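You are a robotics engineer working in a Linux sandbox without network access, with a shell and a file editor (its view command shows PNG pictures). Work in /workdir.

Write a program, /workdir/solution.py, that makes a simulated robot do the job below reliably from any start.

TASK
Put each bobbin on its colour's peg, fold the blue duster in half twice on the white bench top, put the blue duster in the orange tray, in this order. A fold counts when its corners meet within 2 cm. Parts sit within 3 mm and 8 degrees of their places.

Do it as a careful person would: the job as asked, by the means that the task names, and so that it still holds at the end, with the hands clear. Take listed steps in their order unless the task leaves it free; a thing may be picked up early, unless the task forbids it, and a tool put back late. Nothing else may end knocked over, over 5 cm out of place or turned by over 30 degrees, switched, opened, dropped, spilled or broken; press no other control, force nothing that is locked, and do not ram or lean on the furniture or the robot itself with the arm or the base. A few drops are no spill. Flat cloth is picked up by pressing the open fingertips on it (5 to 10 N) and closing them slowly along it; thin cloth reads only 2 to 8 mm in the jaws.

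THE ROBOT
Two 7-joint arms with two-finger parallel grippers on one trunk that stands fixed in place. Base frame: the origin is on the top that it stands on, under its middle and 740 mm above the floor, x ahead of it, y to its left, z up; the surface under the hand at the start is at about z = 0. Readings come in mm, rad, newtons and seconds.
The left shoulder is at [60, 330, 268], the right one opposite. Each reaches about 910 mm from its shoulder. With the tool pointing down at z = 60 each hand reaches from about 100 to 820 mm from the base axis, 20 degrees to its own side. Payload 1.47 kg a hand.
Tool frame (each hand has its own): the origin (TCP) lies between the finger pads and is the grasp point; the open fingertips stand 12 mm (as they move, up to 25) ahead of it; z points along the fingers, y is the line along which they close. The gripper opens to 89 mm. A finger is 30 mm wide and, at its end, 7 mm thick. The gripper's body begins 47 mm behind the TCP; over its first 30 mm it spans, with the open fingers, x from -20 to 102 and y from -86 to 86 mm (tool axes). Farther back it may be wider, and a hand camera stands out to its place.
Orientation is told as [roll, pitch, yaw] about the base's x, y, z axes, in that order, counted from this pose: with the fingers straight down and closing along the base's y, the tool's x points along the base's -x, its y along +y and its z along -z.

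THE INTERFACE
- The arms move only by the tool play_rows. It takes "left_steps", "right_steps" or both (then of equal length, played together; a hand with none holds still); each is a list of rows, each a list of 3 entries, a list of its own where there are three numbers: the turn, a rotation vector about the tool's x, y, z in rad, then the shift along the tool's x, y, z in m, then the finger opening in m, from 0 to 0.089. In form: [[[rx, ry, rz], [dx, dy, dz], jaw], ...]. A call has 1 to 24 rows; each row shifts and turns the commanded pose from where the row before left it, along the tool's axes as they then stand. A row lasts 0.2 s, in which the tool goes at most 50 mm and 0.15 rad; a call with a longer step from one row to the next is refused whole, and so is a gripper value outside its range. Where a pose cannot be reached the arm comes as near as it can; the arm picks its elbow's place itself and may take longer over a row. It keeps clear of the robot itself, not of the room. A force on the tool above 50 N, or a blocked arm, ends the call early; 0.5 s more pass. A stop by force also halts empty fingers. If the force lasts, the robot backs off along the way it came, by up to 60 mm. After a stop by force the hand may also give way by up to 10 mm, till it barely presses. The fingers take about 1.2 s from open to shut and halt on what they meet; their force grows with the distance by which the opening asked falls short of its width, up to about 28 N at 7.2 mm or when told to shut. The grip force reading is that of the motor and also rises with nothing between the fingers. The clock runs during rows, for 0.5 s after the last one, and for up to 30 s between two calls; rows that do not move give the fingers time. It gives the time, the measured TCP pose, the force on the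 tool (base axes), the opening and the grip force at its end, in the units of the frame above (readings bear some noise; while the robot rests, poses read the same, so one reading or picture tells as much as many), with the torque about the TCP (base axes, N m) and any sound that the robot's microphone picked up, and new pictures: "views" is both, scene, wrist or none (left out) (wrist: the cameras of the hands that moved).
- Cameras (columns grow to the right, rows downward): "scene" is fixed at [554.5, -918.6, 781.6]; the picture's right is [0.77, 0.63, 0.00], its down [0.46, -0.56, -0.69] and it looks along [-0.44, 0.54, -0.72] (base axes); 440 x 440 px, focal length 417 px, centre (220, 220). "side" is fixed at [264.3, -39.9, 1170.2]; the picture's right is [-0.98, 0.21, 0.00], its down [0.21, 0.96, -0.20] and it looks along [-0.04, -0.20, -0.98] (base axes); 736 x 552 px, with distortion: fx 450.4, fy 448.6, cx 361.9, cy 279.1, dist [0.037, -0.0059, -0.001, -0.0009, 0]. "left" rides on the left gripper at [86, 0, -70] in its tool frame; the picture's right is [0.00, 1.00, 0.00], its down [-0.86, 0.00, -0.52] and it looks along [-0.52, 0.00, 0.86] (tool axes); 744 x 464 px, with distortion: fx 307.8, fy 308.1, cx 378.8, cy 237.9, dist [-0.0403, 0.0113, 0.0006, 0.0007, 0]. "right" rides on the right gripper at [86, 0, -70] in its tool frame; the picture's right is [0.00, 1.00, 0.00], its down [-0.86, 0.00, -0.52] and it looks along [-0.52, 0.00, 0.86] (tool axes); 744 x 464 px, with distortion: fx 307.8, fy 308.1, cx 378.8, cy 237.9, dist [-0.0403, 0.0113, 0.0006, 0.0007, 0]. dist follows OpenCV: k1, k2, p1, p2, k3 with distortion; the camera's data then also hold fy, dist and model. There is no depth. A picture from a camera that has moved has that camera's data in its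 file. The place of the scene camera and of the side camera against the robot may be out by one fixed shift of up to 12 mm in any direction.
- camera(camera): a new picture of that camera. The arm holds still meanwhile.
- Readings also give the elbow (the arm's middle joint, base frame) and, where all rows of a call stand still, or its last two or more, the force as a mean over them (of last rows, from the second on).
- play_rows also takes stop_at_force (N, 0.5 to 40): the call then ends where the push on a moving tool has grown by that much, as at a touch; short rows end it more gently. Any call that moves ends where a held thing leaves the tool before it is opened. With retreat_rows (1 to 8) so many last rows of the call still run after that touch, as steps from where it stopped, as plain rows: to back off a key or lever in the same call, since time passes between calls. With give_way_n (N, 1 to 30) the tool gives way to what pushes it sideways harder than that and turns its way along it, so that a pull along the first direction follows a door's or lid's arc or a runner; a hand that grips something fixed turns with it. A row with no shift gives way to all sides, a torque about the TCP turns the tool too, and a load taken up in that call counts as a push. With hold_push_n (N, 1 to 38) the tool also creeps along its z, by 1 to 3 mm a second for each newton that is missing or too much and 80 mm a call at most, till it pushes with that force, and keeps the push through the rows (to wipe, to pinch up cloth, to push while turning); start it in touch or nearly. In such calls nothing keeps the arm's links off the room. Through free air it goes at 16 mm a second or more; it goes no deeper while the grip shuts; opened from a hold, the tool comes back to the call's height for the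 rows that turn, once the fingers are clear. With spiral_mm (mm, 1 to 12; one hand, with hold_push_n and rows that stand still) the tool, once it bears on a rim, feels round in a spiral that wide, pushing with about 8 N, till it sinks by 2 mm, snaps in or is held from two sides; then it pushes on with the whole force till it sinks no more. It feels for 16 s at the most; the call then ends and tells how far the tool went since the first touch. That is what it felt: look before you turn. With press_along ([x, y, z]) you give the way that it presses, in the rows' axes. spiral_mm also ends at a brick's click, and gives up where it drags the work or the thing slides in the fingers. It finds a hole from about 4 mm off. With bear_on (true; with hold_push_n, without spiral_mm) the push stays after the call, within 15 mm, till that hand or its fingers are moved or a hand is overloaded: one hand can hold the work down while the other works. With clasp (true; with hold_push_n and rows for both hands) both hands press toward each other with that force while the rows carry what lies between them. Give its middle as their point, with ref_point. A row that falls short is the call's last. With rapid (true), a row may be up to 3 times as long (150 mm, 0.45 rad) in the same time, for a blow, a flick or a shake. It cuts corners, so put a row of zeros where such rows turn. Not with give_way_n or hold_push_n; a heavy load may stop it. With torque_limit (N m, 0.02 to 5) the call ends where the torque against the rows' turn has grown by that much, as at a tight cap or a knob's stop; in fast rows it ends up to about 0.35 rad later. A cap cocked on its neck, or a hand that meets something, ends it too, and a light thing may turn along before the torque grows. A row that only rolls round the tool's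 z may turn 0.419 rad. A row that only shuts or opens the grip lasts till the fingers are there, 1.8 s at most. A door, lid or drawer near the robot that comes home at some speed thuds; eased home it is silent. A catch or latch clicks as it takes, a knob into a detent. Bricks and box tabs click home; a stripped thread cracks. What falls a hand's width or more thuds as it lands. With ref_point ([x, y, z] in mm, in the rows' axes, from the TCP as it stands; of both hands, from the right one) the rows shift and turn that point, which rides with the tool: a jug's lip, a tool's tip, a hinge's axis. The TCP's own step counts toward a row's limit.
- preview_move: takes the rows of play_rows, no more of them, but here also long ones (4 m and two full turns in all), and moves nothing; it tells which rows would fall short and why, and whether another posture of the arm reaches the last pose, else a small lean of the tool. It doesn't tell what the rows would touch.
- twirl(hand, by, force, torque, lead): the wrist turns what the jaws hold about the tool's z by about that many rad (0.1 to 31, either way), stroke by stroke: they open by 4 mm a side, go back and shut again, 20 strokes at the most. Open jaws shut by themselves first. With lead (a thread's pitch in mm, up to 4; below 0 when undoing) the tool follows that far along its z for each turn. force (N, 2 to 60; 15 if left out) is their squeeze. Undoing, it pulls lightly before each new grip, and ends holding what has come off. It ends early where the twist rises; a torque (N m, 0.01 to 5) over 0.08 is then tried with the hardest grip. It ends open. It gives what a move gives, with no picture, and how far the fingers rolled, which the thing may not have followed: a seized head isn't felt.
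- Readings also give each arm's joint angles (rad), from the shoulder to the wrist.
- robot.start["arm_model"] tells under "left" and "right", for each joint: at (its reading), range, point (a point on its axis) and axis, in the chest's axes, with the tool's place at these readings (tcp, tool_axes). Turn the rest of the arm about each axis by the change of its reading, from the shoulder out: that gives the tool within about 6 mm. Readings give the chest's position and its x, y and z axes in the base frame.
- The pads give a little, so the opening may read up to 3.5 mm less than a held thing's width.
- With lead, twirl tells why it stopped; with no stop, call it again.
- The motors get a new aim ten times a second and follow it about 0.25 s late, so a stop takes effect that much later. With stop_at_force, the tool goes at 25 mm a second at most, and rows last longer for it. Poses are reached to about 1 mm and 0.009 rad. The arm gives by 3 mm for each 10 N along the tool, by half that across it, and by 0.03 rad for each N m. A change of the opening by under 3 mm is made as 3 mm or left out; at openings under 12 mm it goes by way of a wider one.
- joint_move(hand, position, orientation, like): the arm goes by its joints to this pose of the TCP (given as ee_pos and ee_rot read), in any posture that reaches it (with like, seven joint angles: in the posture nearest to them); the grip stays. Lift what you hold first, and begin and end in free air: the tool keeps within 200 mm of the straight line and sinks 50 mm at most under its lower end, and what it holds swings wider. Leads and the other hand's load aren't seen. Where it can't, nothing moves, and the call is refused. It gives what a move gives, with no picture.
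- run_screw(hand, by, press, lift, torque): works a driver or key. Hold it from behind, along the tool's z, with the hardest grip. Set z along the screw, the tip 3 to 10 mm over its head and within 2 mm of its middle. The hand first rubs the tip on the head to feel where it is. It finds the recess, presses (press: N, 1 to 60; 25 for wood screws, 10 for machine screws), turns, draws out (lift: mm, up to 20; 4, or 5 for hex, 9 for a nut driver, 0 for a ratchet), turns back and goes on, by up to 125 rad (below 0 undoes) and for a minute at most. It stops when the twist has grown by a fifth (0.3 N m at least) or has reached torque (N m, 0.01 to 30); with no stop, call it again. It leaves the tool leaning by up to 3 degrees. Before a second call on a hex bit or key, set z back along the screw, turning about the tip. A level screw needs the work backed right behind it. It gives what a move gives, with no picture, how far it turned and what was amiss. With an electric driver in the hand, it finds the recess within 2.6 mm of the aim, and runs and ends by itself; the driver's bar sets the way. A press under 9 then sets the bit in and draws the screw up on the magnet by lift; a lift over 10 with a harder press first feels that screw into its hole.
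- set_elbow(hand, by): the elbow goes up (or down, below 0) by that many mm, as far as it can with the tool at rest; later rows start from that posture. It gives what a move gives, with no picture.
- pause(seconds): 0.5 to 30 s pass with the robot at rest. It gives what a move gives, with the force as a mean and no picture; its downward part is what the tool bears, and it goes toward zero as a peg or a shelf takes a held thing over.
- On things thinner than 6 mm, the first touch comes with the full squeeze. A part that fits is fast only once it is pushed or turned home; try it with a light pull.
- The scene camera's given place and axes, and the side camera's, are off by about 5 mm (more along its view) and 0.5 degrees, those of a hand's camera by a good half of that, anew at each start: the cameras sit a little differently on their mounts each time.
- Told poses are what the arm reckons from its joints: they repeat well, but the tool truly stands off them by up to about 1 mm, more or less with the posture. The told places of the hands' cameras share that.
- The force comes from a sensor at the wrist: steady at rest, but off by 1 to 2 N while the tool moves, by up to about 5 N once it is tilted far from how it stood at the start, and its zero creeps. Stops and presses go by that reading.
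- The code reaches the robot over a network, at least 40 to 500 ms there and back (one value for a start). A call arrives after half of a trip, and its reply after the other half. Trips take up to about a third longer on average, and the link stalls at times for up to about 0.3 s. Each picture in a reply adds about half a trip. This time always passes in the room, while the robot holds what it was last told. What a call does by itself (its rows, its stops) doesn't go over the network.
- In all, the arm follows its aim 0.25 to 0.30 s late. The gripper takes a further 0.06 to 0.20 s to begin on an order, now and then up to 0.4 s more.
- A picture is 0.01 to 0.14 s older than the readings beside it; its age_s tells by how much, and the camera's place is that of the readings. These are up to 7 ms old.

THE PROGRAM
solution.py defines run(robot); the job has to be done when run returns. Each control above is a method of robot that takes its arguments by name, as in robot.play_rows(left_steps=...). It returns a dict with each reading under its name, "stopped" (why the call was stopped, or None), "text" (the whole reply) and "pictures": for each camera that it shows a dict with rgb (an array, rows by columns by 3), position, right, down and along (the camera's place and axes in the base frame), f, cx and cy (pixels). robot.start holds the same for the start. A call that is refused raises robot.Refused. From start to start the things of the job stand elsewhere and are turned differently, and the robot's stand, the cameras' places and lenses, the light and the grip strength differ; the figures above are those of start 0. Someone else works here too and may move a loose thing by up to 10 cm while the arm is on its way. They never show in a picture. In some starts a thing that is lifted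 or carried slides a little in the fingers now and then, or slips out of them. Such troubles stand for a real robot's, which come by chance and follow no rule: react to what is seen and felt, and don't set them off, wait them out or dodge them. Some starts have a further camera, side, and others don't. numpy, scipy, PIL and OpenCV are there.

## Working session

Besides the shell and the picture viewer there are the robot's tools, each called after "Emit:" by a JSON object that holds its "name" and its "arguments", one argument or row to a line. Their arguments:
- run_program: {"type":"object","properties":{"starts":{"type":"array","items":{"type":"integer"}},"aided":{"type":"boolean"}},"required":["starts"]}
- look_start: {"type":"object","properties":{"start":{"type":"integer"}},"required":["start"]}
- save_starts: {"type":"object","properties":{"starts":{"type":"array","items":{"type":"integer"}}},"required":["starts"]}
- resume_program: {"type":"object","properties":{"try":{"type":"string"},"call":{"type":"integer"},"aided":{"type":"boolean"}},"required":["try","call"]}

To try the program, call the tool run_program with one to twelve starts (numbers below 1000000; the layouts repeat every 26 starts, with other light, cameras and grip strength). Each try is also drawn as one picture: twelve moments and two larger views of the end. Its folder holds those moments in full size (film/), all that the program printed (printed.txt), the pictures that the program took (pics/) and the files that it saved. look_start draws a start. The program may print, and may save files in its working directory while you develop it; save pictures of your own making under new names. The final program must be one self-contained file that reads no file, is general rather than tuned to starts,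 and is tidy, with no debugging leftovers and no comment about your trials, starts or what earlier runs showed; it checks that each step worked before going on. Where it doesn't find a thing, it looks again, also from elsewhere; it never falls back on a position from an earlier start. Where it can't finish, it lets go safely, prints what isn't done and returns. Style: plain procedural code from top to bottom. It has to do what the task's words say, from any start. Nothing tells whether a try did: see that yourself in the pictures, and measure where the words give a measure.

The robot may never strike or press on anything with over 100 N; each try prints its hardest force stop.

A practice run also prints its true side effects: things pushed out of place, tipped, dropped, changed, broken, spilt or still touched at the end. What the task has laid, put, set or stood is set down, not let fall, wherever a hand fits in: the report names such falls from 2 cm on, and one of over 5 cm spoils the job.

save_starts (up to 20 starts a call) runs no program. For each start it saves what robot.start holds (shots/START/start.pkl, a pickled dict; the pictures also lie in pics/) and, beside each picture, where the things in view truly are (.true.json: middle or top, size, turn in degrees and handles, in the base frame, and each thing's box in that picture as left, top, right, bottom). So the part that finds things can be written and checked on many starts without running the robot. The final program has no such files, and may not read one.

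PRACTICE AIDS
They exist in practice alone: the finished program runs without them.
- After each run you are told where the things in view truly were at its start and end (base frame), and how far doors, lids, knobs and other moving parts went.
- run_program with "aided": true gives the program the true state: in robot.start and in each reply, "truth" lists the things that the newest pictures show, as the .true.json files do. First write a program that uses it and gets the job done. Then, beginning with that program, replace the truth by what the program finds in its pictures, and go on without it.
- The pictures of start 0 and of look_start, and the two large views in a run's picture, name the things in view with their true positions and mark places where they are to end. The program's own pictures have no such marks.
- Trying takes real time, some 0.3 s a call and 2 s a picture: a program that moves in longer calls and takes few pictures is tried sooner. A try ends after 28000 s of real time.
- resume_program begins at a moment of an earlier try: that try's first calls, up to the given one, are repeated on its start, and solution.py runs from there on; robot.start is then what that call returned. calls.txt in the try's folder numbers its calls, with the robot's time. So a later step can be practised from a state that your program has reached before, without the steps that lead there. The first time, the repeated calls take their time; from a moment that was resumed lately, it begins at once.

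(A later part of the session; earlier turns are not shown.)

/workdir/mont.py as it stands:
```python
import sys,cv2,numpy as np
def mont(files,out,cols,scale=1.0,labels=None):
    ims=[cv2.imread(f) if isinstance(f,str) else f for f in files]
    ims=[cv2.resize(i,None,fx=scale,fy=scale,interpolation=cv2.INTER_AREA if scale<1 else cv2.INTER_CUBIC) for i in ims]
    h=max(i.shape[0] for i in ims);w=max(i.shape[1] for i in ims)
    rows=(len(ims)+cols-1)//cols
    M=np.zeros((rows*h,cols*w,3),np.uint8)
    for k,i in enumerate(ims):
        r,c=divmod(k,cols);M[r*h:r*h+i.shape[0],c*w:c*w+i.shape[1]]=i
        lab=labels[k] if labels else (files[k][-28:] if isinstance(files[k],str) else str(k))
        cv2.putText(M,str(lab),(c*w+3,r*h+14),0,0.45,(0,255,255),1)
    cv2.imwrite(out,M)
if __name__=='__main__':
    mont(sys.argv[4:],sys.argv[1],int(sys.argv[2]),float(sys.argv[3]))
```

Emit:
{"name": "run_program", "arguments": {
  "starts": [1,3,8,16,18,20],
  "aided": true
}}

```text
start 1: the program ran to its end; ended at 25 s after 9 calls; force stops 0; side effects: wiping cloth is still touched; picture: runs/004_start1/film.png
truly, at the start (base frame, mm): bobbin holder middle [31.0, -593.0, 24.0], turned 45.0 degrees; red wire bobbin middle [203.0, -560.0, 23.0], turned 157.0 degrees; white wire bobbin middle [184.0, -381.0, 23.0], turned 9.0 degrees; green wire bobbin middle [378.0, -744.0, 23.0], turned -34.0 degrees; blue wire bobbin middle [373.0, -549.0, 23.0], turned -57.0 degrees; black wire bobbin middle [344.0, -464.0, 23.0], turned -151.0 degrees; yellow wire bobbin middle [255.0, -734.0, 23.0], turned 75.0 degrees; blue duster middle [262.0, -216.0, 19.0], its own corners [[246.0, -262.0, 1.0], [156.0, -185.0, 1.0], [327.0, -204.0, 1.0], [399.0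, -344.0, 1.0]], 29% lying open; white bench top top [110.0, -260.0, 0.0], turned 90.0 degrees; cloth tray top [260.0, 125.0, 4.0], turned 90.0 degrees; orange tray middle [260.0, 125.0, 14.0], turned 90.0 degrees
truly, at the end (base frame, mm): bobbin holder middle [31.0, -593.0, 24.0], turned 45.0 degrees; red wire bobbin middle [203.0, -560.0, 23.0], turned 157.0 degrees; white wire bobbin middle [184.0, -381.0, 23.0], turned 9.0 degrees; green wire bobbin middle [378.0, -744.0, 23.0], turned -34.0 degrees; blue wire bobbin middle [373.0, -549.0, 23.0], turned -57.0 degrees; black wire bobbin middle [344.0, -464.0, 23.0], turned -151.0 degrees; yellow wire bobbin middle [255.0, -734.0, 23.0], turned 75.0 degrees; blue duster middle [350.0, -177.0, 385.0], its own corners [[410.0, -225.0, 234.0], [346.0, -113.0, 147.0], [306.0, -214.0, 374.0], [362.0, -193.0, 553.0]], 11% lying open; white bench top top [110.0, -260.0, 0.0], turned 90.0 degrees; cloth tray top [260.0, 125.0, 4.0], turned 90.0 degrees; orange tray middle [260.0, 125.0, 14.0], turned 90.0 degrees
 tool changed by as much as was asked; the commanded pose now lies on the row's line, as far along as the tool got
     left [400.3, 249.7, 349.8] [ 0.   0.2 60. ] F [0.0, 0.0, -0.4] gap 88.7 0.2 q [0.171, -0.433, 0.045, 2.11, 0.023, 1.464, -1.885]
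     right [391.1, -336.4, 27.6] [  0.    0.  136.7] F [-0.4, -0.2, 2.3] gap 29.9 0.2 q [-0.686, -0.002, 0.667, 2.749, 0.002, 0.393, 0.735]
     duster {'centre': [262.0, -216.0, 18.0], 'corners': [[399.0, -340.0, 1.0], [397.0, -156.0, 13.0], [151.0, -129.0, 20.0], [199.0, -284.0, 21.0]], 'top_z': 63.0, 'own_corners': [[246.0, -262.0, 1.0], [156.0, -185.0, 1.0], [327.0, -204.0, 1.0], [399.0, -340.0, 1.0]], 'lies_open': 0.29}
[press] t=8.9 real=22 stop=None
     left [400.3, 249.7, 349.8] [ 0.   0.2 60. ] F [0.0, 0.0, -0.4] gap 88.7 0.0 q [0.171, -0.433, 0.045, 2.11, 0.023, 1.464, -1.885]
     right [391.0, -336.2, 27.3] [  0.    0.2 136.7] F [0.5, -1.0, 5.7] gap 29.9 0.5 q [-0.686, -0.002, 0.667, 2.752, -0.002, 0.389, 0.74]
     duster {'centre': [262.0, -216.0, 18.0], 'corners': [[399.0, -339.0, 1.0], [397.0, -156.0, 13.0], [151.0, -129.0, 20.0], [199.0, -284.0, 21.0]], 'top_z': 63.0, 'own_corners': [[246.0, -262.0, 1.0], [156.0, -185.0, 1.0], [327.0, -204.0, 1.0], [399.0, -339.0, 1.0]], 'lies_open': 0.28}
[pinch] t=16.3 real=51 stop=None
     left [400.3, 249.7, 349.8] [ 0.   0.2 60. ] F [0.0, 0.1, -0.4] gap 88.7 0.1 q [0.171, -0.433, 0.045, 2.11, 0.023, 1.464, -1.885]
     right [391.3, -336.0, 27.2] [  0.2   0.  136.7] F [-0.3, 0.3, 6.4] gap 4.1 6.9 q [-0.684, 0.003, 0.667, 2.747, -0.009, 0.394, 0.745]
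     duster {'centre': [263.0, -217.0, 18.0], 'corners': [[391.0, -330.0, 1.0], [397.0, -157.0, 13.0], [151.0, -129.0, 20.0], [193.0, -279.0, 23.0]], 'top_z': 64.0, 'own_corners': [[246.0, -262.0, 1.0], [156.0, -185.0, 1.0], [327.0, -205.0, 1.0], [400.0, -318.0, 1.0]], 'lies_open': 0.29}
[lift2] t=24.8 real=115 stop=None
     left [400.3, 249.9, 349.8] [ 0.   0.2 60. ] F [-0.1, 0.0, -0.3] gap 88.7 0.1 q [0.171, -0.433, 0.045, 2.11, 0.023, 1.464, -1.885]
     right [360.1, -200.8, 619.0] [  0.   -0.2 136.6] F [-0.6, 0.1, 0.0] gap 2.7 4.6 q [-0.01, 0.227, 0.777, 0.45, -0.265, 2.512, 1.293]
     duster {'centre': [349.0, -177.0, 385.0], 'corners': [[418.0, -148.0, 262.0], [332.0, -120.0, 153.0], [257.0, -212.0, 224.0], [382.0, -244.0, 369.0]], 'top_z': 614.0, 'own_corners': [[409.0, -223.0, 234.0], [344.0, -114.0, 147.0], [306.0, -215.0, 374.0], [362.0, -193.0, 553.0]], 'lies_open': 0.11}
DIST [324, 414, 189, 0]

start 3: the program ran to its end; ended at 24 s after 9 calls; force stops 0; side effects: wiping cloth is still touched; picture: runs/004_start3/film.png
truly, at the start (base frame, mm): bobbin holder middle [25.0, -517.0, 24.0], turned 52.0 degrees; red wire bobbin middle [247.0, -567.0, 23.0], turned 81.0 degrees; white wire bobbin middle [378.0, -569.0, 23.0], turned 68.0 degrees; green wire bobbin middle [387.0, -497.0, 23.0], turned -112.0 degrees; blue wire bobbin middle [331.0, -741.0, 23.0], turned 96.0 degrees; black wire bobbin middle [280.0, -463.0, 23.0], turned -143.0 degrees; yellow wire bobbin middle [339.0, -669.0, 23.0], turned -1.0 degrees; blue duster middle [302.0, -249.0, 20.0], its own corners [[279.0, -280.0, 1.0], [196.0, -205.0, 1.0], [386.0, -241.0, 1.0], [389.0, -383.0, 1.0]], 25% lying open; white bench top top [110.0, -260.0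, 0.0], turned 90.0 degrees; cloth tray top [260.0, 125.0, 4.0], turned 90.0 degrees; orange tray middle [260.0, 125.0, 14.0], turned 90.0 degrees
truly, at the end (base frame, mm): bobbin holder middle [25.0, -517.0, 24.0], turned 52.0 degrees; red wire bobbin middle [247.0, -567.0, 23.0], turned 81.0 degrees; white wire bobbin middle [378.0, -569.0, 23.0], turned 68.0 degrees; green wire bobbin middle [387.0, -497.0, 23.0], turned -112.0 degrees; blue wire bobbin middle [331.0, -741.0, 23.0], turned 96.0 degrees; black wire bobbin middle [280.0, -463.0, 23.0], turned -143.0 degrees; yellow wire bobbin middle [339.0, -669.0, 23.0], turned -1.0 degrees; blue duster middle [354.0, -173.0, 370.0], its own corners [[332.0, -197.0, 260.0], [334.0, -197.0, 120.0], [370.0, -170.0, 290.0], [369.0, -193.0, 573.0]], 12% lying open; white bench top top [110.0, -260.0, 0.0], turned 90.0 degrees; cloth tray top [260.0, 125.0, 4.0], turned 90.0 degrees; orange tray middle [260.0, 125.0, 14.0], turned 90.0 degrees
 asked; the commanded pose now lies on the row's line, as far along as the tool got
     left [400.3, 250.4, 350.3] [ 0.   0.1 59.9] F [0.1, 0.0, 0.0] gap 88.9 0.1 q [0.398, -0.436, -0.131, 2.108, -0.054, 1.468, -1.81]
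     right [382.7, -373.1, 27.3] [-3.00e-01 -1.00e-01  1.23e+02] F [0.1, 0.1, 1.9] gap 29.9 0.1 q [-0.799, -0.021, 0.672, 2.77, 0.047, 0.384, 0.824]
     duster {'centre': [302.0, -250.0, 20.0], 'corners': [[439.0, -201.0, 13.0], [196.0, -162.0, 13.0], [216.0, -278.0, 1.0], [382.0, -390.0, 1.0]], 'top_z': 62.0, 'own_corners': [[279.0, -280.0, 1.0], [196.0, -205.0, 1.0], [386.0, -241.0, 1.0], [392.0, -377.0, 1.0]], 'lies_open': 0.25}
[press] t=8.3 real=23 stop=None
     left [400.3, 250.4, 350.3] [ 0.   0.1 59.9] F [0.1, -0.2, -0.1] gap 88.9 0.0 q [0.398, -0.436, -0.131, 2.108, -0.054, 1.468, -1.81]
     right [382.4, -373.0, 27.0] [-4.000e-01  1.000e-01  1.231e+02] F [0.7, -0.7, 4.4] gap 29.9 0.1 q [-0.798, -0.021, 0.672, 2.773, 0.045, 0.38, 0.826]
     duster {'centre': [302.0, -250.0, 20.0], 'corners': [[439.0, -201.0, 13.0], [196.0, -162.0, 13.0], [216.0, -278.0, 1.0], [381.0, -390.0, 1.0]], 'top_z': 62.0, 'own_corners': [[279.0, -280.0, 1.0], [196.0, -205.0, 1.0], [386.0, -241.0, 1.0], [392.0, -377.0, 1.0]], 'lies_open': 0.25}
[pinch] t=15.7 real=81 stop=None
     left [400.3, 250.4, 350.3] [ 0.   0.1 59.9] F [0.1, 0.0, -0.3] gap 88.9 0.2 q [0.398, -0.436, -0.131, 2.108, -0.054, 1.468, -1.81]
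     right [383.1, -373.2, 27.3] [ -0.2  -0.2 123.1] F [0.7, -0.5, 5.5] gap 7.9 3.5 q [-0.799, -0.017, 0.672, 2.766, 0.044, 0.389, 0.826]
     duster {'centre': [303.0, -250.0, 20.0], 'corners': [[440.0, -200.0, 13.0], [195.0, -162.0, 13.0], [216.0, -278.0, 1.0], [386.0, -388.0, 1.0]], 'top_z': 62.0, 'own_corners': [[279.0, -280.0, 1.0], [196.0, -206.0, 1.0], [386.0, -241.0, 1.0], [394.0, -375.0, 1.0]], 'lies_open': 0.25}
[lift2] t=23.8 real=130 stop=None
     left [400.3, 250.3, 350.3] [ 0.   0.1 59.9] F [0.0, -0.1, -0.4] gap 88.9 0.0 q [0.398, -0.436, -0.131, 2.108, -0.054, 1.468, -1.81]
     right [358.5, -199.3, 620.6] [ -0.4  -0.2 123.2] F [0.4, -0.1, -0.2] gap 2.4 20.4 q [-0.003, 0.257, 0.874, 0.403, -0.346, 2.536, 1.559]
     duster {'centre': [354.0, -173.0, 370.0], 'corners': [[462.0, -189.0, 237.0], [293.0, -99.0, 271.0], [262.0, -193.0, 202.0], [463.0, -229.0, 260.0]], 'top_z': 612.0, 'own_corners': [[333.0, -197.0, 260.0], [336.0, -197.0, 120.0], [371.0, -169.0, 290.0], [369.0, -193.0, 573.0]], 'lies_open': 0.13}
DIST [315, 454, 284, 0]

start 8: the program ran to its end; ended at 26 s after 9 calls; force stops 0; side effects: none; picture: runs/004_start8/film.png
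truly, at the start (base frame, mm): bobbin holder middle [70.0, -502.0, 24.0], turned 153.0 degrees; red wire bobbin middle [388.0, -779.0, 23.0], turned 156.0 degrees; white wire bobbin middle [316.0, -511.0, 23.0], turned 166.0 degrees; green wire bobbin middle [376.0, -681.0, 23.0], turned -179.0 degrees; blue wire bobbin middle [410.0, -429.0, 23.0], turned 35.0 degrees; black wire bobbin middle [271.0, -727.0, 23.0], turned 102.0 degrees; yellow wire bobbin middle [303.0, -629.0, 23.0], turned -130.0 degrees; blue duster middle [299.0, -272.0, 22.0], its own corners [[279.0, -302.0, 1.0], [199.0, -220.0, 1.0], [342.0, -274.0, 33.0], [374.0, -397.0, 1.0]], 21% lying open; white bench top top [110.0, -260.0, 0.0], turned 90.0 degrees; cloth tray top [260.0, 125.0, 4.0], turned 90.0 degrees; orange tray middle [260.0, 125.0, 14.0], turned 90.0 degrees
truly, at the end (base frame, mm): bobbin holder middle [70.0, -502.0, 24.0], turned 153.0 degrees; red wire bobbin middle [388.0, -779.0, 23.0], turned 156.0 degrees; white wire bobbin middle [316.0, -511.0, 23.0], turned 166.0 degrees; green wire bobbin middle [376.0, -681.0, 23.0], turned -179.0 degrees; blue wire bobbin middle [410.0, -429.0, 23.0], turned 35.0 degrees; black wire bobbin middle [271.0, -727.0, 23.0], turned 102.0 degrees; yellow wire bobbin middle [303.0, -629.0, 23.0], turned -130.0 degrees; blue duster middle [303.0, -274.0, 21.0], its own corners [[279.0, -302.0, 1.0], [199.0, -220.0, 1.0], [355.0, -278.0, 27.0], [368.0, -407.0, 1.0]], 22% lying open; white bench top top [110.0, -260.0, 0.0], turned 90.0 degrees; cloth tray top [260.0, 125.0, 4.0], turned 90.0 degrees; orange tray middle [260.0, 125.0, 14.0], turned 90.0 degrees
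 by as much as was asked; the commanded pose now lies on the row's line, as far along as the tool got
     left [400.3, 249.8, 349.7] [ 0.2  0.1 59.8] F [-0.1, -0.5, 0.3] gap 88.8 0.0 q [0.394, -0.433, -0.126, 2.107, -0.052, 1.47, -1.813]
     right [368.5, -386.9, 28.0] [ -0.2  -0.4 120.8] F [0.6, 0.4, 2.0] gap 30.4 0.1 q [-0.785, -0.061, 0.625, 2.806, 0.115, 0.387, 0.764]
     duster {'centre': [302.0, -273.0, 21.0], 'corners': [[379.0, -393.0, 2.0], [388.0, -201.0, 38.0], [190.0, -190.0, 22.0], [246.0, -340.0, 19.0]], 'top_z': 67.0, 'own_corners': [[279.0, -302.0, 1.0], [199.0, -220.0, 1.0], [353.0, -279.0, 29.0], [379.0, -392.0, 1.0]], 'lies_open': 0.22}
[press] t=9.1 real=25 stop=None
     left [400.2, 249.8, 349.7] [ 0.2  0.1 59.8] F [-0.2, -0.5, 0.3] gap 88.8 0.0 q [0.394, -0.433, -0.126, 2.107, -0.052, 1.47, -1.813]
     right [368.7, -387.1, 27.5] [ -0.3  -0.3 120.8] F [-0.4, 1.5, 5.1] gap 30.4 0.8 q [-0.787, -0.059, 0.623, 2.808, 0.113, 0.384, 0.764]
     duster {'centre': [302.0, -273.0, 21.0], 'corners': [[379.0, -393.0, 2.0], [388.0, -201.0, 38.0], [190.0, -190.0, 22.0], [246.0, -340.0, 19.0]], 'top_z': 67.0, 'own_corners': [[279.0, -302.0, 1.0], [199.0, -220.0, 1.0], [353.0, -279.0, 29.0], [379.0, -393.0, 1.0]], 'lies_open': 0.22}
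[pinch] t=16.5 real=82 stop=None
     left [400.2, 249.8, 349.7] [ 0.2  0.1 59.8] F [-0.2, -0.5, 0.3] gap 88.8 0.1 q [0.394, -0.433, -0.126, 2.107, -0.052, 1.47, -1.813]
     right [368.9, -387.1, 27.5] [-5.000e-01 -1.000e-01  1.209e+02] F [0.9, 0.9, 5.8] gap 0.0 2.0 q [-0.784, -0.061, 0.621, 2.812, 0.115, 0.375, 0.761]
     duster {'centre': [302.0, -275.0, 21.0], 'corners': [[389.0, -203.0, 38.0], [190.0, -190.0, 22.0], [246.0, -340.0, 20.0], [379.0, -400.0, 2.0]], 'top_z': 67.0, 'own_corners': [[279.0, -302.0, 1.0], [199.0, -220.0, 1.0], [355.0, -284.0, 28.0], [375.0, -399.0, 1.0]], 'lies_open': 0.21}
[lift2] t=25.2 real=111 stop=None
     left [400.5, 249.7, 349.5] [ 0.2  0.1 59.8] F [-0.1, -0.5, 0.2] gap 88.8 0.1 q [0.394, -0.433, -0.126, 2.107, -0.052, 1.47, -1.813]
     right [360.8, -199.8, 620.0] [ -0.4  -0.3 120.7] F [0.6, 0.2, 0.2] gap 0.0 0.0 q [0.003, 0.262, 0.869, 0.398, -0.347, 2.534, 1.599]
     duster {'centre': [303.0, -274.0, 21.0], 'corners': [[386.0, -400.0, 15.0], [390.0, -202.0, 37.0], [189.0, -190.0, 21.0], [246.0, -340.0, 19.0]], 'top_z': 67.0, 'own_corners': [[279.0, -302.0, 1.0], [199.0, -220.0, 1.0], [355.0, -278.0, 27.0], [368.0, -407.0, 1.0]], 'lies_open': 0.22}
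DIST [138, 252, 132, 0]

start 16: the program ran to its end; ended at 26 s after 9 calls; force stops 0; side effects: none; picture: runs/004_start16/film.png
truly, at the start (base frame, mm): bobbin holder middle [50.0, -543.0, 24.0], turned 74.0 degrees; red wire bobbin middle [392.0, -742.0, 23.0], turned -68.0 degrees; white wire bobbin middle [408.0, -397.0, 23.0], turned -67.0 degrees; green wire bobbin middle [273.0, -425.0, 23.0], turned 112.0 degrees; blue wire bobbin middle [311.0, -599.0, 23.0], turned 96.0 degrees; black wire bobbin middle [345.0, -500.0, 23.0], turned 0.0 degrees; yellow wire bobbin middle [246.0, -550.0, 23.0], turned -170.0 degrees; blue duster middle [304.0, -204.0, 20.0], its own corners [[287.0, -232.0, 1.0], [206.0, -141.0, 1.0], [358.0, -208.0, 1.0], [388.0, -369.0, 1.0]], 28% lying open; white bench top top [110.0, -260.0, 0.0], turned 90.0 degrees; cloth tray top [260.0, 125.0, 4.0], turned 90.0 degrees; orange tray middle [260.0, 125.0, 14.0], turned 90.0 degrees
truly, at the end (base frame, mm): bobbin holder middle [50.0, -543.0, 24.0], turned 74.0 degrees; red wire bobbin middle [392.0, -742.0, 23.0], turned -68.0 degrees; white wire bobbin middle [408.0, -397.0, 23.0], turned -67.0 degrees; green wire bobbin middle [273.0, -425.0, 23.0], turned 112.0 degrees; blue wire bobbin middle [311.0, -599.0, 23.0], turned 96.0 degrees; black wire bobbin middle [345.0, -500.0, 23.0], turned 0.0 degrees; yellow wire bobbin middle [246.0, -550.0, 23.0], turned -170.0 degrees; blue duster middle [305.0, -205.0, 19.0], its own corners [[287.0, -232.0, 1.0], [206.0, -141.0, 1.0], [358.0, -208.0, 1.0], [393.0, -374.0, 1.0]], 29% lying open; white bench top top [110.0, -260.0, 0.0], turned 90.0 degrees; cloth tray top [260.0, 125.0, 4.0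], turned 90.0 degrees; orange tray middle [260.0, 125.0, 14.0], turned 90.0 degrees
y as much as was asked; the commanded pose now lies on the row's line, as far along as the tool got
     left [400.3, 250.1, 350.1] [ 0.   0.3 60. ] F [0.2, 0.0, 0.2] gap 88.7 0.0 q [0.262, -0.431, -0.028, 2.108, -0.005, 1.466, -1.857]
     right [382.6, -358.5, 26.9] [ -0.4   0.  116.7] F [0.3, -0.5, 1.7] gap 30.1 0.5 q [-0.771, -0.024, 0.691, 2.779, 0.054, 0.377, 0.974]
     duster {'centre': [304.0, -205.0, 20.0], 'corners': [[438.0, -196.0, 15.0], [240.0, -91.0, 5.0], [209.0, -248.0, 35.0], [388.0, -369.0, 1.0]], 'top_z': 67.0, 'own_corners': [[287.0, -232.0, 1.0], [206.0, -141.0, 1.0], [358.0, -208.0, 1.0], [388.0, -369.0, 1.0]], 'lies_open': 0.28}
[press] t=9.2 real=17 stop=None
     left [400.3, 250.1, 350.1] [ 0.   0.3 60. ] F [0.3, 0.0, 0.2] gap 88.7 0.0 q [0.262, -0.431, -0.028, 2.108, -0.005, 1.466, -1.857]
     right [382.9, -358.5, 26.7] [ -0.4   0.  116.7] F [-0.9, -0.1, 5.6] gap 30.4 0.7 q [-0.771, -0.023, 0.691, 2.777, 0.051, 0.377, 0.977]
     duster {'centre': [304.0, -204.0, 20.0], 'corners': [[438.0, -196.0, 15.0], [240.0, -91.0, 5.0], [209.0, -248.0, 35.0], [389.0, -369.0, 1.0]], 'top_z': 67.0, 'own_corners': [[287.0, -232.0, 1.0], [206.0, -141.0, 1.0], [358.0, -208.0, 1.0], [389.0, -369.0, 1.0]], 'lies_open': 0.28}
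[pinch] t=16.8 real=46 stop=None
     left [400.3, 250.1, 350.1] [ 0.   0.3 60. ] F [0.2, 0.0, 0.4] gap 88.7 0.1 q [0.262, -0.431, -0.028, 2.108, -0.005, 1.466, -1.857]
     right [383.3, -358.7, 26.1] [-6.000e-01 -1.000e-01  1.169e+02] F [-0.2, -0.1, 4.3] gap 0.0 6.1 q [-0.771, -0.021, 0.689, 2.779, 0.054, 0.37, 0.969]
     duster {'centre': [305.0, -205.0, 20.0], 'corners': [[439.0, -196.0, 15.0], [240.0, -91.0, 4.0], [208.0, -248.0, 36.0], [389.0, -369.0, 1.0]], 'top_z': 67.0, 'own_corners': [[287.0, -232.0, 1.0], [206.0, -141.0, 1.0], [358.0, -208.0, 1.0], [389.0, -369.0, 1.0]], 'lies_open': 0.28}
[lift2] t=25.6 real=68 stop=None
     left [400.3, 250.0, 350.1] [ 0.   0.3 60. ] F [0.3, 0.0, 0.2] gap 88.7 0.0 q [0.264, -0.431, -0.028, 2.108, -0.005, 1.466, -1.857]
     right [359.3, -200.6, 620.6] [-4.000e-01  1.000e-01  1.172e+02] F [-0.2, 0.0, -0.1] gap 0.0 5.8 q [-0.024, 0.264, 0.942, 0.403, -0.389, 2.541, 1.67]
     duster {'centre': [305.0, -205.0, 19.0], 'corners': [[439.0, -196.0, 15.0], [240.0, -91.0, 4.0], [208.0, -248.0, 36.0], [393.0, -374.0, 1.0]], 'top_z': 67.0, 'own_corners': [[287.0, -232.0, 1.0], [206.0, -141.0, 1.0], [358.0, -208.0, 1.0], [393.0, -374.0, 1.0]], 'lies_open': 0.29}
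DIST [177, 299, 170, 0]

start 18: the program ran to its end; ended at 20 s after 9 calls; force stops 0; side effects: none; picture: runs/004_start18/film.png
truly, at the start (base frame, mm): bobbin holder middle [113.0, -576.0, 24.0], turned 95.0 degrees; red wire bobbin middle [399.0, -450.0, 23.0], turned 13.0 degrees; white wire bobbin middle [475.0, -443.0, 23.0], turned 31.0 degrees; green wire bobbin middle [200.0, -371.0, 23.0], turned -3.0 degrees; blue wire bobbin middle [310.0, -387.0, 23.0], turned 110.0 degrees; black wire bobbin middle [258.0, -312.0, 23.0], turned -180.0 degrees; yellow wire bobbin middle [271.0, -592.0, 23.0], turned 87.0 degrees; blue duster middle [298.0, -154.0, 22.0], its own corners [[285.0, -187.0, 1.0], [196.0, -113.0, 1.0], [356.0, -160.0, 5.0], [346.0, -292.0, 1.0]], 22% lying open; white bench top top [160.0, -210.0, 0.0], turned 90.0 degrees; cloth tray top [310.0, 175.0, 4.0], turned 90.0 degrees; orange tray middle [310.0, 175.0, 14.0], turned 90.0 degrees
truly, at the end (base frame, mm): bobbin holder middle [113.0, -576.0, 24.0], turned 95.0 degrees; red wire bobbin middle [399.0, -450.0, 23.0], turned 13.0 degrees; white wire bobbin middle [475.0, -443.0, 23.0], turned 31.0 degrees; green wire bobbin middle [200.0, -371.0, 23.0], turned -3.0 degrees; blue wire bobbin middle [310.0, -387.0, 23.0], turned 110.0 degrees; black wire bobbin middle [258.0, -312.0, 23.0], turned -180.0 degrees; yellow wire bobbin middle [271.0, -592.0, 23.0], turned 87.0 degrees; blue duster middle [298.0, -156.0, 20.0], its own corners [[285.0, -187.0, 1.0], [196.0, -113.0, 1.0], [356.0, -159.0, 4.0], [320.0, -282.0, 1.0]], 23% lying open; white bench top top [160.0, -210.0, 0.0], turned 90.0 degrees; cloth tray top [310.0, 175.0, 4.0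], turned 90.0 degrees; orange tray middle [310.0, 175.0, 14.0], turned 90.0 degrees
 hand): the force on the tool changed by as much as was asked; the commanded pose now lies on the row's line, as far along as the tool got
     left [400.4, 249.8, 349.2] [-0.1  0.  60.1] F [-0.1, -0.1, 0.0] gap 88.8 0.1 q [0.171, -0.435, 0.047, 2.114, 0.021, 1.461, -1.883]
     right [342.4, -279.6, 27.7] [ -0.3  -0.2 109.3] F [0.0, 0.2, 2.1] gap 29.6 0.1 q [-0.719, -0.216, 1.014, 2.883, 0.483, 0.41, 1.07]
     duster {'centre': [299.0, -155.0, 20.0], 'corners': [[409.0, -100.0, 1.0], [207.0, -63.0, 20.0], [233.0, -223.0, 5.0], [353.0, -289.0, 1.0]], 'top_z': 66.0, 'own_corners': [[285.0, -187.0, 1.0], [196.0, -113.0, 1.0], [356.0, -160.0, 5.0], [323.0, -277.0, 1.0]], 'lies_open': 0.22}
[press] t=8.5 real=23 stop=None
     left [400.4, 249.8, 349.2] [-0.1  0.  60.1] F [0.0, -0.1, 0.1] gap 88.8 0.1 q [0.171, -0.435, 0.047, 2.114, 0.021, 1.461, -1.883]
     right [343.0, -280.6, 27.4] [ -0.4  -0.2 109.4] F [-1.2, 1.0, 6.1] gap 29.6 0.1 q [-0.723, -0.213, 1.012, 2.885, 0.482, 0.405, 1.065]
     duster {'centre': [299.0, -155.0, 20.0], 'corners': [[409.0, -100.0, 1.0], [206.0, -63.0, 20.0], [233.0, -223.0, 5.0], [353.0, -290.0, 1.0]], 'top_z': 66.0, 'own_corners': [[285.0, -187.0, 1.0], [196.0, -113.0, 1.0], [356.0, -160.0, 5.0], [323.0, -278.0, 0.0]], 'lies_open': 0.22}
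[pinch] t=11.7 real=37 stop=None
     left [400.4, 249.8, 349.2] [-0.1  0.  60.1] F [0.0, -0.1, 0.1] gap 88.8 0.1 q [0.171, -0.435, 0.047, 2.114, 0.021, 1.461, -1.883]
     right [343.3, -281.0, 27.2] [ -0.3  -0.2 109.5] F [-0.4, -0.3, 5.8] gap 0.0 17.1 q [-0.728, -0.209, 1.014, 2.883, 0.475, 0.407, 1.066]
     duster {'centre': [299.0, -156.0, 20.0], 'corners': [[409.0, -101.0, 1.0], [207.0, -63.0, 20.0], [233.0, -223.0, 5.0], [355.0, -292.0, 1.0]], 'top_z': 66.0, 'own_corners': [[285.0, -187.0, 1.0], [196.0, -113.0, 1.0], [357.0, -162.0, 5.0], [331.0, -277.0, 1.0]], 'lies_open': 0.22}
[lift2] t=19.7 real=57 stop=None
     left [400.4, 249.9, 349.2] [-0.1  0.  60.1] F [0.0, -0.1, 0.1] gap 88.8 0.0 q [0.171, -0.435, 0.047, 2.114, 0.021, 1.461, -1.883]
     right [360.2, -199.2, 619.7] [ -0.2  -0.3 109.2] F [0.0, 0.4, -0.1] gap 0.0 17.4 q [0.023, 0.234, 0.749, 0.429, -0.269, 2.517, 1.773]
     duster {'centre': [298.0, -156.0, 20.0], 'corners': [[410.0, -100.0, 1.0], [207.0, -63.0, 19.0], [233.0, -223.0, 5.0], [347.0, -295.0, 3.0]], 'top_z': 66.0, 'own_corners': [[285.0, -187.0, 1.0], [196.0, -113.0, 1.0], [356.0, -159.0, 4.0], [320.0, -282.0, 1.0]], 'lies_open': 0.23}
DIST [101, 210, 128, 0]

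start 20: the program ran to its end; ended at 18 s after 9 calls; force stops 0; side effects: wiping cloth is still touched; picture: runs/004_start20/film.png
truly, at the start (base frame, mm): bobbin holder middle [53.0, -534.0, 24.0], turned 19.0 degrees; red wire bobbin middle [399.0, -339.0, 23.0], turned 170.0 degrees; white wire bobbin middle [321.0, -576.0, 23.0], turned -77.0 degrees; green wire bobbin middle [395.0, -538.0, 23.0], turned -20.0 degrees; blue wire bobbin middle [373.0, -459.0, 23.0], turned 87.0 degrees; black wire bobbin middle [228.0, -489.0, 23.0], turned -27.0 degrees; yellow wire bobbin middle [279.0, -701.0, 23.0], turned -55.0 degrees; blue duster middle [287.0, -224.0, 21.0], its own corners [[247.0, -254.0, 4.0], [201.0, -145.0, 2.0], [365.0, -256.0, 1.0], [353.0, -367.0, 1.0]], 26% lying open; white bench top top [110.0, -260.0, 0.0], turned 90.0 degrees; cloth tray top [260.0, 125.0, 4.0], turned 90.0 degrees; orange tray middle [260.0, 125.0, 14.0], turned 90.0 degrees
truly, at the end (base frame, mm): bobbin holder middle [53.0, -534.0, 24.0], turned 19.0 degrees; red wire bobbin middle [401.0, -339.0, 23.0], turned 170.0 degrees; white wire bobbin middle [321.0, -576.0, 23.0], turned -77.0 degrees; green wire bobbin middle [395.0, -538.0, 23.0], turned -20.0 degrees; blue wire bobbin middle [373.0, -459.0, 23.0], turned 87.0 degrees; black wire bobbin middle [228.0, -489.0, 23.0], turned -27.0 degrees; yellow wire bobbin middle [279.0, -701.0, 23.0], turned -55.0 degrees; blue duster middle [342.0, -178.0, 337.0], its own corners [[411.0, -165.0, 228.0], [300.0, -130.0, 86.0], [300.0, -178.0, 269.0], [366.0, -212.0, 603.0]], 12% lying open; white bench top top [110.0, -260.0, 0.0], turned 90.0 degrees; cloth tray top [260.0,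 125.0, 4.0], turned 90.0 degrees; orange tray middle [260.0, 125.0, 14.0], turned 90.0 degrees
uch as was asked; the commanded pose now lies on the row's line, as far along as the tool got
     left [400.1, 250.3, 349.8] [ 0.  -0.1 59.9] F [0.2, 0.1, 0.3] gap 88.7 0.0 q [0.398, -0.438, -0.129, 2.11, -0.056, 1.466, -1.81]
     right [349.7, -356.7, 27.0] [-3.000e-01 -1.000e-01  1.147e+02] F [0.2, -0.1, 0.6] gap 29.6 0.1 q [-0.784, -0.15, 0.763, 2.882, 0.293, 0.379, 0.841]
     duster {'centre': [287.0, -224.0, 21.0], 'corners': [[422.0, -216.0, 15.0], [228.0, -115.0, 21.0], [200.0, -254.0, 1.0], [353.0, -367.0, 1.0]], 'top_z': 74.0, 'own_corners': [[247.0, -254.0, 4.0], [201.0, -145.0, 2.0], [365.0, -256.0, 1.0], [353.0, -367.0, 1.0]], 'lies_open': 0.26}
[press] t=8.1 real=18 stop=None
     left [400.1, 250.2, 349.8] [ 0.  -0.1 59.9] F [0.1, 0.2, 0.1] gap 88.7 0.0 q [0.398, -0.438, -0.129, 2.11, -0.056, 1.466, -1.81]
     right [348.7, -356.0, 26.6] [ -0.4   0.  114.7] F [0.1, -0.4, 4.0] gap 29.9 0.0 q [-0.778, -0.154, 0.763, 2.887, 0.3, 0.375, 0.84]
     duster {'centre': [287.0, -224.0, 21.0], 'corners': [[422.0, -216.0, 15.0], [228.0, -115.0, 21.0], [200.0, -254.0, 1.0], [351.0, -367.0, 1.0]], 'top_z': 74.0, 'own_corners': [[247.0, -254.0, 4.0], [201.0, -145.0, 2.0], [365.0, -256.0, 1.0], [351.0, -367.0, 1.0]], 'lies_open': 0.26}
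[pinch] t=10.7 real=29 stop=None
     left [400.1, 250.3, 349.8] [ 0.  -0.1 59.9] F [0.3, 0.2, 0.2] gap 88.7 0.2 q [0.398, -0.438, -0.129, 2.11, -0.056, 1.466, -1.81]
     right [348.1, -356.0, 26.2] [-4.000e-01 -1.000e-01  1.146e+02] F [-0.2, 0.5, 2.8] gap 2.0 20.5 q [-0.777, -0.154, 0.761, 2.889, 0.302, 0.375, 0.838]
     duster {'centre': [287.0, -224.0, 21.0], 'corners': [[422.0, -216.0, 14.0], [228.0, -115.0, 21.0], [199.0, -254.0, 1.0], [353.0, -368.0, 8.0]], 'top_z': 73.0, 'own_corners': [[246.0, -256.0, 5.0], [201.0, -145.0, 2.0], [365.0, -256.0, 1.0], [353.0, -368.0, 8.0]], 'lies_open': 0.25}
[lift2] t=18.2 real=86 stop=None
     left [400.1, 250.4, 349.8] [ 0.  -0.1 59.9] F [0.2, 0.1, 0.2] gap 88.7 0.1 q [0.398, -0.438, -0.129, 2.11, -0.056, 1.466, -1.81]
     right [359.8, -199.8, 620.2] [ -0.4   0.  114.6] F [0.1, 0.2, -0.6] gap 2.0 19.8 q [0.021, 0.236, 0.768, 0.426, -0.286, 2.519, 1.681]
     duster {'centre': [342.0, -178.0, 337.0], 'corners': [[407.0, -111.0, 198.0], [301.0, -129.0, 86.0], [243.0, -229.0, 187.0], [393.0, -226.0, 226.0]], 'top_z': 611.0, 'own_corners': [[411.0, -166.0, 228.0], [301.0, -129.0, 86.0], [300.0, -179.0, 269.0], [366.0, -212.0, 603.0]], 'lies_open': 0.12}
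DIST [380, 528, 342, 0]
```

```bash
cd /workdir; ls runs; for d in $(ls -d runs/* | tail -6); do echo $d; grep -v '     left' $d/printed.txt | cut -c1-120,210-340 | grep -v duster; tail -2 $d/printed.txt; done
```

```text
003_start0
004_start1
004_start16
004_start18
004_start20
004_start3
004_start8
runs/004_start1
[touch] t=8.0 real=18 stop=stopped in row 6 (right hand): the force on the tool changed by as much as was asked; the com
     right [391.1, -336.4, 27.6] [  0.    0.  136.7] F [-0.4, -0.2, 2.3] gap 29.9 0.2 q [-0.686, -0.002, 0.667, 2.749, 0
[press] t=8.9 real=22 stop=None
     right [391.0, -336.2, 27.3] [  0.    0.2 136.7] F [0.5, -1.0, 5.7] gap 29.9 0.5 q [-0.686, -0.002, 0.667, 2.752, -0
[pinch] t=16.3 real=51 stop=None
     right [391.3, -336.0, 27.2] [  0.2   0.  136.7] F [-0.3, 0.3, 6.4] gap 4.1 6.9 q [-0.684, 0.003, 0.667, 2.747, -0.0
[lift2] t=24.8 real=115 stop=None
     right [360.1, -200.8, 619.0] [  0.   -0.2 136.6] F [-0.6, 0.1, 0.0] gap 2.7 4.6 q [-0.01, 0.227, 0.777, 0.45, -0.26
DIST [324, 414, 189, 0]
     duster {'centre': [349.0, -177.0, 385.0], 'corners': [[418.0, -148.0, 262.0], [332.0, -120.0, 153.0], [257.0, -212.0, 224.0], [382.0, -244.0, 369.0]], 'top_z': 614.0, 'own_corners': [[409.0, -223.0, 234.0], [344.0, -114.0, 147.0], [306.0, -215.0, 374.0], [362.0, -193.0, 553.0]], 'lies_open': 0.11}
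DIST [324, 414, 189, 0]
runs/004_start16
[touch] t=8.2 real=13 stop=stopped in row 7 (right hand): the force on the tool changed by as much as was asked; the com
     right [382.6, -358.5, 26.9] [ -0.4   0.  116.7] F [0.3, -0.5, 1.7] gap 30.1 0.5 q [-0.771, -0.024, 0.691, 2.779, 0.
[press] t=9.2 real=17 stop=None
     right [382.9, -358.5, 26.7] [ -0.4   0.  116.7] F [-0.9, -0.1, 5.6] gap 30.4 0.7 q [-0.771, -0.023, 0.691, 2.777, 0
[pinch] t=16.8 real=46 stop=None
     right [383.3, -358.7, 26.1] [-6.000e-01 -1.000e-01  1.169e+02] F [-0.2, -0.1, 4.3] gap 0.0 6.1 q [-0.771, -0.021, 0
[lift2] t=25.6 real=68 stop=None
     right [359.3, -200.6, 620.6] [-4.000e-01  1.000e-01  1.172e+02] F [-0.2, 0.0, -0.1] gap 0.0 5.8 q [-0.024, 0.264, 0
DIST [177, 299, 170, 0]
     duster {'centre': [305.0, -205.0, 19.0], 'corners': [[439.0, -196.0, 15.0], [240.0, -91.0, 4.0], [208.0, -248.0, 36.0], [393.0, -374.0, 1.0]], 'top_z': 67.0, 'own_corners': [[287.0, -232.0, 1.0], [206.0, -141.0, 1.0], [358.0, -208.0, 1.0], [393.0, -374.0, 1.0]], 'lies_open': 0.29}
DIST [177, 299, 170, 0]
runs/004_start18
[touch] t=7.7 real=20 stop=stopped in row 6 (right hand): the force on the tool changed by as much as was asked; the com
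     right [342.4, -279.6, 27.7] [ -0.3  -0.2 109.3] F [0.0, 0.2, 2.1] gap 29.6 0.1 q [-0.719, -0.216, 1.014, 2.883, 0.4
[press] t=8.5 real=23 stop=None
     right [343.0, -280.6, 27.4] [ -0.4  -0.2 109.4] F [-1.2, 1.0, 6.1] gap 29.6 0.1 q [-0.723, -0.213, 1.012, 2.885, 0.
[pinch] t=11.7 real=37 stop=None
     right [343.3, -281.0, 27.2] [ -0.3  -0.2 109.5] F [-0.4, -0.3, 5.8] gap 0.0 17.1 q [-0.728, -0.209, 1.014, 2.883, 0
[lift2] t=19.7 real=57 stop=None
     right [360.2, -199.2, 619.7] [ -0.2  -0.3 109.2] F [0.0, 0.4, -0.1] gap 0.0 17.4 q [0.023, 0.234, 0.749, 0.429, -0.
DIST [101, 210, 128, 0]
     duster {'centre': [298.0, -156.0, 20.0], 'corners': [[410.0, -100.0, 1.0], [207.0, -63.0, 19.0], [233.0, -223.0, 5.0], [347.0, -295.0, 3.0]], 'top_z': 66.0, 'own_corners': [[285.0, -187.0, 1.0], [196.0, -113.0, 1.0], [356.0, -159.0, 4.0], [320.0, -282.0, 1.0]], 'lies_open': 0.23}
DIST [101, 210, 128, 0]
runs/004_start20
[touch] t=7.3 real=15 stop=stopped in row 6 (right hand): the force on the tool changed by as much as was asked; the com
     right [349.7, -356.7, 27.0] [-3.000e-01 -1.000e-01  1.147e+02] F [0.2, -0.1, 0.6] gap 29.6 0.1 q [-0.784, -0.15, 0.
[press] t=8.1 real=18 stop=None
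     right [348.7, -356.0, 26.6] [ -0.4   0.  114.7] F [0.1, -0.4, 4.0] gap 29.9 0.0 q [-0.778, -0.154, 0.763, 2.887, 0.
[pinch] t=10.7 real=29 stop=None
     right [348.1, -356.0, 26.2] [-4.000e-01 -1.000e-01  1.146e+02] F [-0.2, 0.5, 2.8] gap 2.0 20.5 q [-0.777, -0.154, 0
[lift2] t=18.2 real=86 stop=None
     right [359.8, -199.8, 620.2] [ -0.4   0.  114.6] F [0.1, 0.2, -0.6] gap 2.0 19.8 q [0.021, 0.236, 0.768, 0.426, -0.
DIST [380, 528, 342, 0]
     duster {'centre': [342.0, -178.0, 337.0], 'corners': [[407.0, -111.0, 198.0], [301.0, -129.0, 86.0], [243.0, -229.0, 187.0], [393.0, -226.0, 226.0]], 'top_z': 611.0, 'own_corners': [[411.0, -166.0, 228.0], [301.0, -129.0, 86.0], [300.0, -179.0, 269.0], [366.0, -212.0, 603.0]], 'lies_open': 0.12}
DIST [380, 528, 342, 0]
runs/004_start3
[touch] t=7.5 real=19 stop=stopped in row 6 (right hand): the force on the tool changed by as much as was asked; the com
     right [382.7, -373.1, 27.3] [-3.00e-01 -1.00e-01  1.23e+02] F [0.1, 0.1, 1.9] gap 29.9 0.1 q [-0.799, -0.021, 0.672
[press] t=8.3 real=23 stop=None
     right [382.4, -373.0, 27.0] [-4.000e-01  1.000e-01  1.231e+02] F [0.7, -0.7, 4.4] gap 29.9 0.1 q [-0.798, -0.021, 0
[pinch] t=15.7 real=81 stop=None
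     right [383.1, -373.2, 27.3] [ -0.2  -0.2 123.1] F [0.7, -0.5, 5.5] gap 7.9 3.5 q [-0.799, -0.017, 0.672, 2.766, 0.0
[lift2] t=23.8 real=130 stop=None
     right [358.5, -199.3, 620.6] [ -0.4  -0.2 123.2] F [0.4, -0.1, -0.2] gap 2.4 20.4 q [-0.003, 0.257, 0.874, 0.403, -
DIST [315, 454, 284, 0]
     duster {'centre': [354.0, -173.0, 370.0], 'corners': [[462.0, -189.0, 237.0], [293.0, -99.0, 271.0], [262.0, -193.0, 202.0], [463.0, -229.0, 260.0]], 'top_z': 612.0, 'own_corners': [[333.0, -197.0, 260.0], [336.0, -197.0, 120.0], [371.0, -169.0, 290.0], [369.0, -193.0, 573.0]], 'lies_open': 0.13}
DIST [315, 454, 284, 0]
runs/004_start8
[touch] t=8.1 real=21 stop=stopped in row 6 (right hand): the force on the tool changed by as much as was asked; the com
     right [368.5, -386.9, 28.0] [ -0.2  -0.4 120.8] F [0.6, 0.4, 2.0] gap 30.4 0.1 q [-0.785, -0.061, 0.625, 2.806, 0.1
[press] t=9.1 real=25 stop=None
     right [368.7, -387.1, 27.5] [ -0.3  -0.3 120.8] F [-0.4, 1.5, 5.1] gap 30.4 0.8 q [-0.787, -0.059, 0.623, 2.808, 0.
[pinch] t=16.5 real=82 stop=None
     right [368.9, -387.1, 27.5] [-5.000e-01 -1.000e-01  1.209e+02] F [0.9, 0.9, 5.8] gap 0.0 2.0 q [-0.784, -0.061, 0.6
[lift2] t=25.2 real=111 stop=None
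     right [360.8, -199.8, 620.0] [ -0.4  -0.3 120.7] F [0.6, 0.2, 0.2] gap 0.0 0.0 q [0.003, 0.262, 0.869, 0.398, -0.34
DIST [138, 252, 132, 0]
     duster {'centre': [303.0, -274.0, 21.0], 'corners': [[386.0, -400.0, 15.0], [390.0, -202.0, 37.0], [189.0, -190.0, 21.0], [246.0, -340.0, 19.0]], 'top_z': 67.0, 'own_corners': [[279.0, -302.0, 1.0], [199.0, -220.0, 1.0], [355.0, -278.0, 27.0], [368.0, -407.0, 1.0]], 'lies_open': 0.22}
DIST [138, 252, 132, 0]
```

```bash
cd /workdir; ls runs/004_start16/pics; python3 - <<'E'
import glob,cv2
from mont import mont
ims=[];lab=[]
for s in (1,3,8,16,18,20):
    fs=sorted(glob.glob(f'runs/004_start{s}/pics/0*_right.png'))[1:4]
    for f in fs: ims.append(cv2.imread(f)[180:464,220:540]); lab.append(str(s))
mont(ims,'v/a.png',6,1.0,lab)
E
```

```text
000_left.json
000_left.png
000_right.json
000_right.png
000_scene.json
000_scene.png
000_side.json
000_side.png
002_right.json
002_right.png
006_right.json
006_right.png
008_right.json
008_right.png
009_right.json
009_right.png
012_side.json
012_side.png
```

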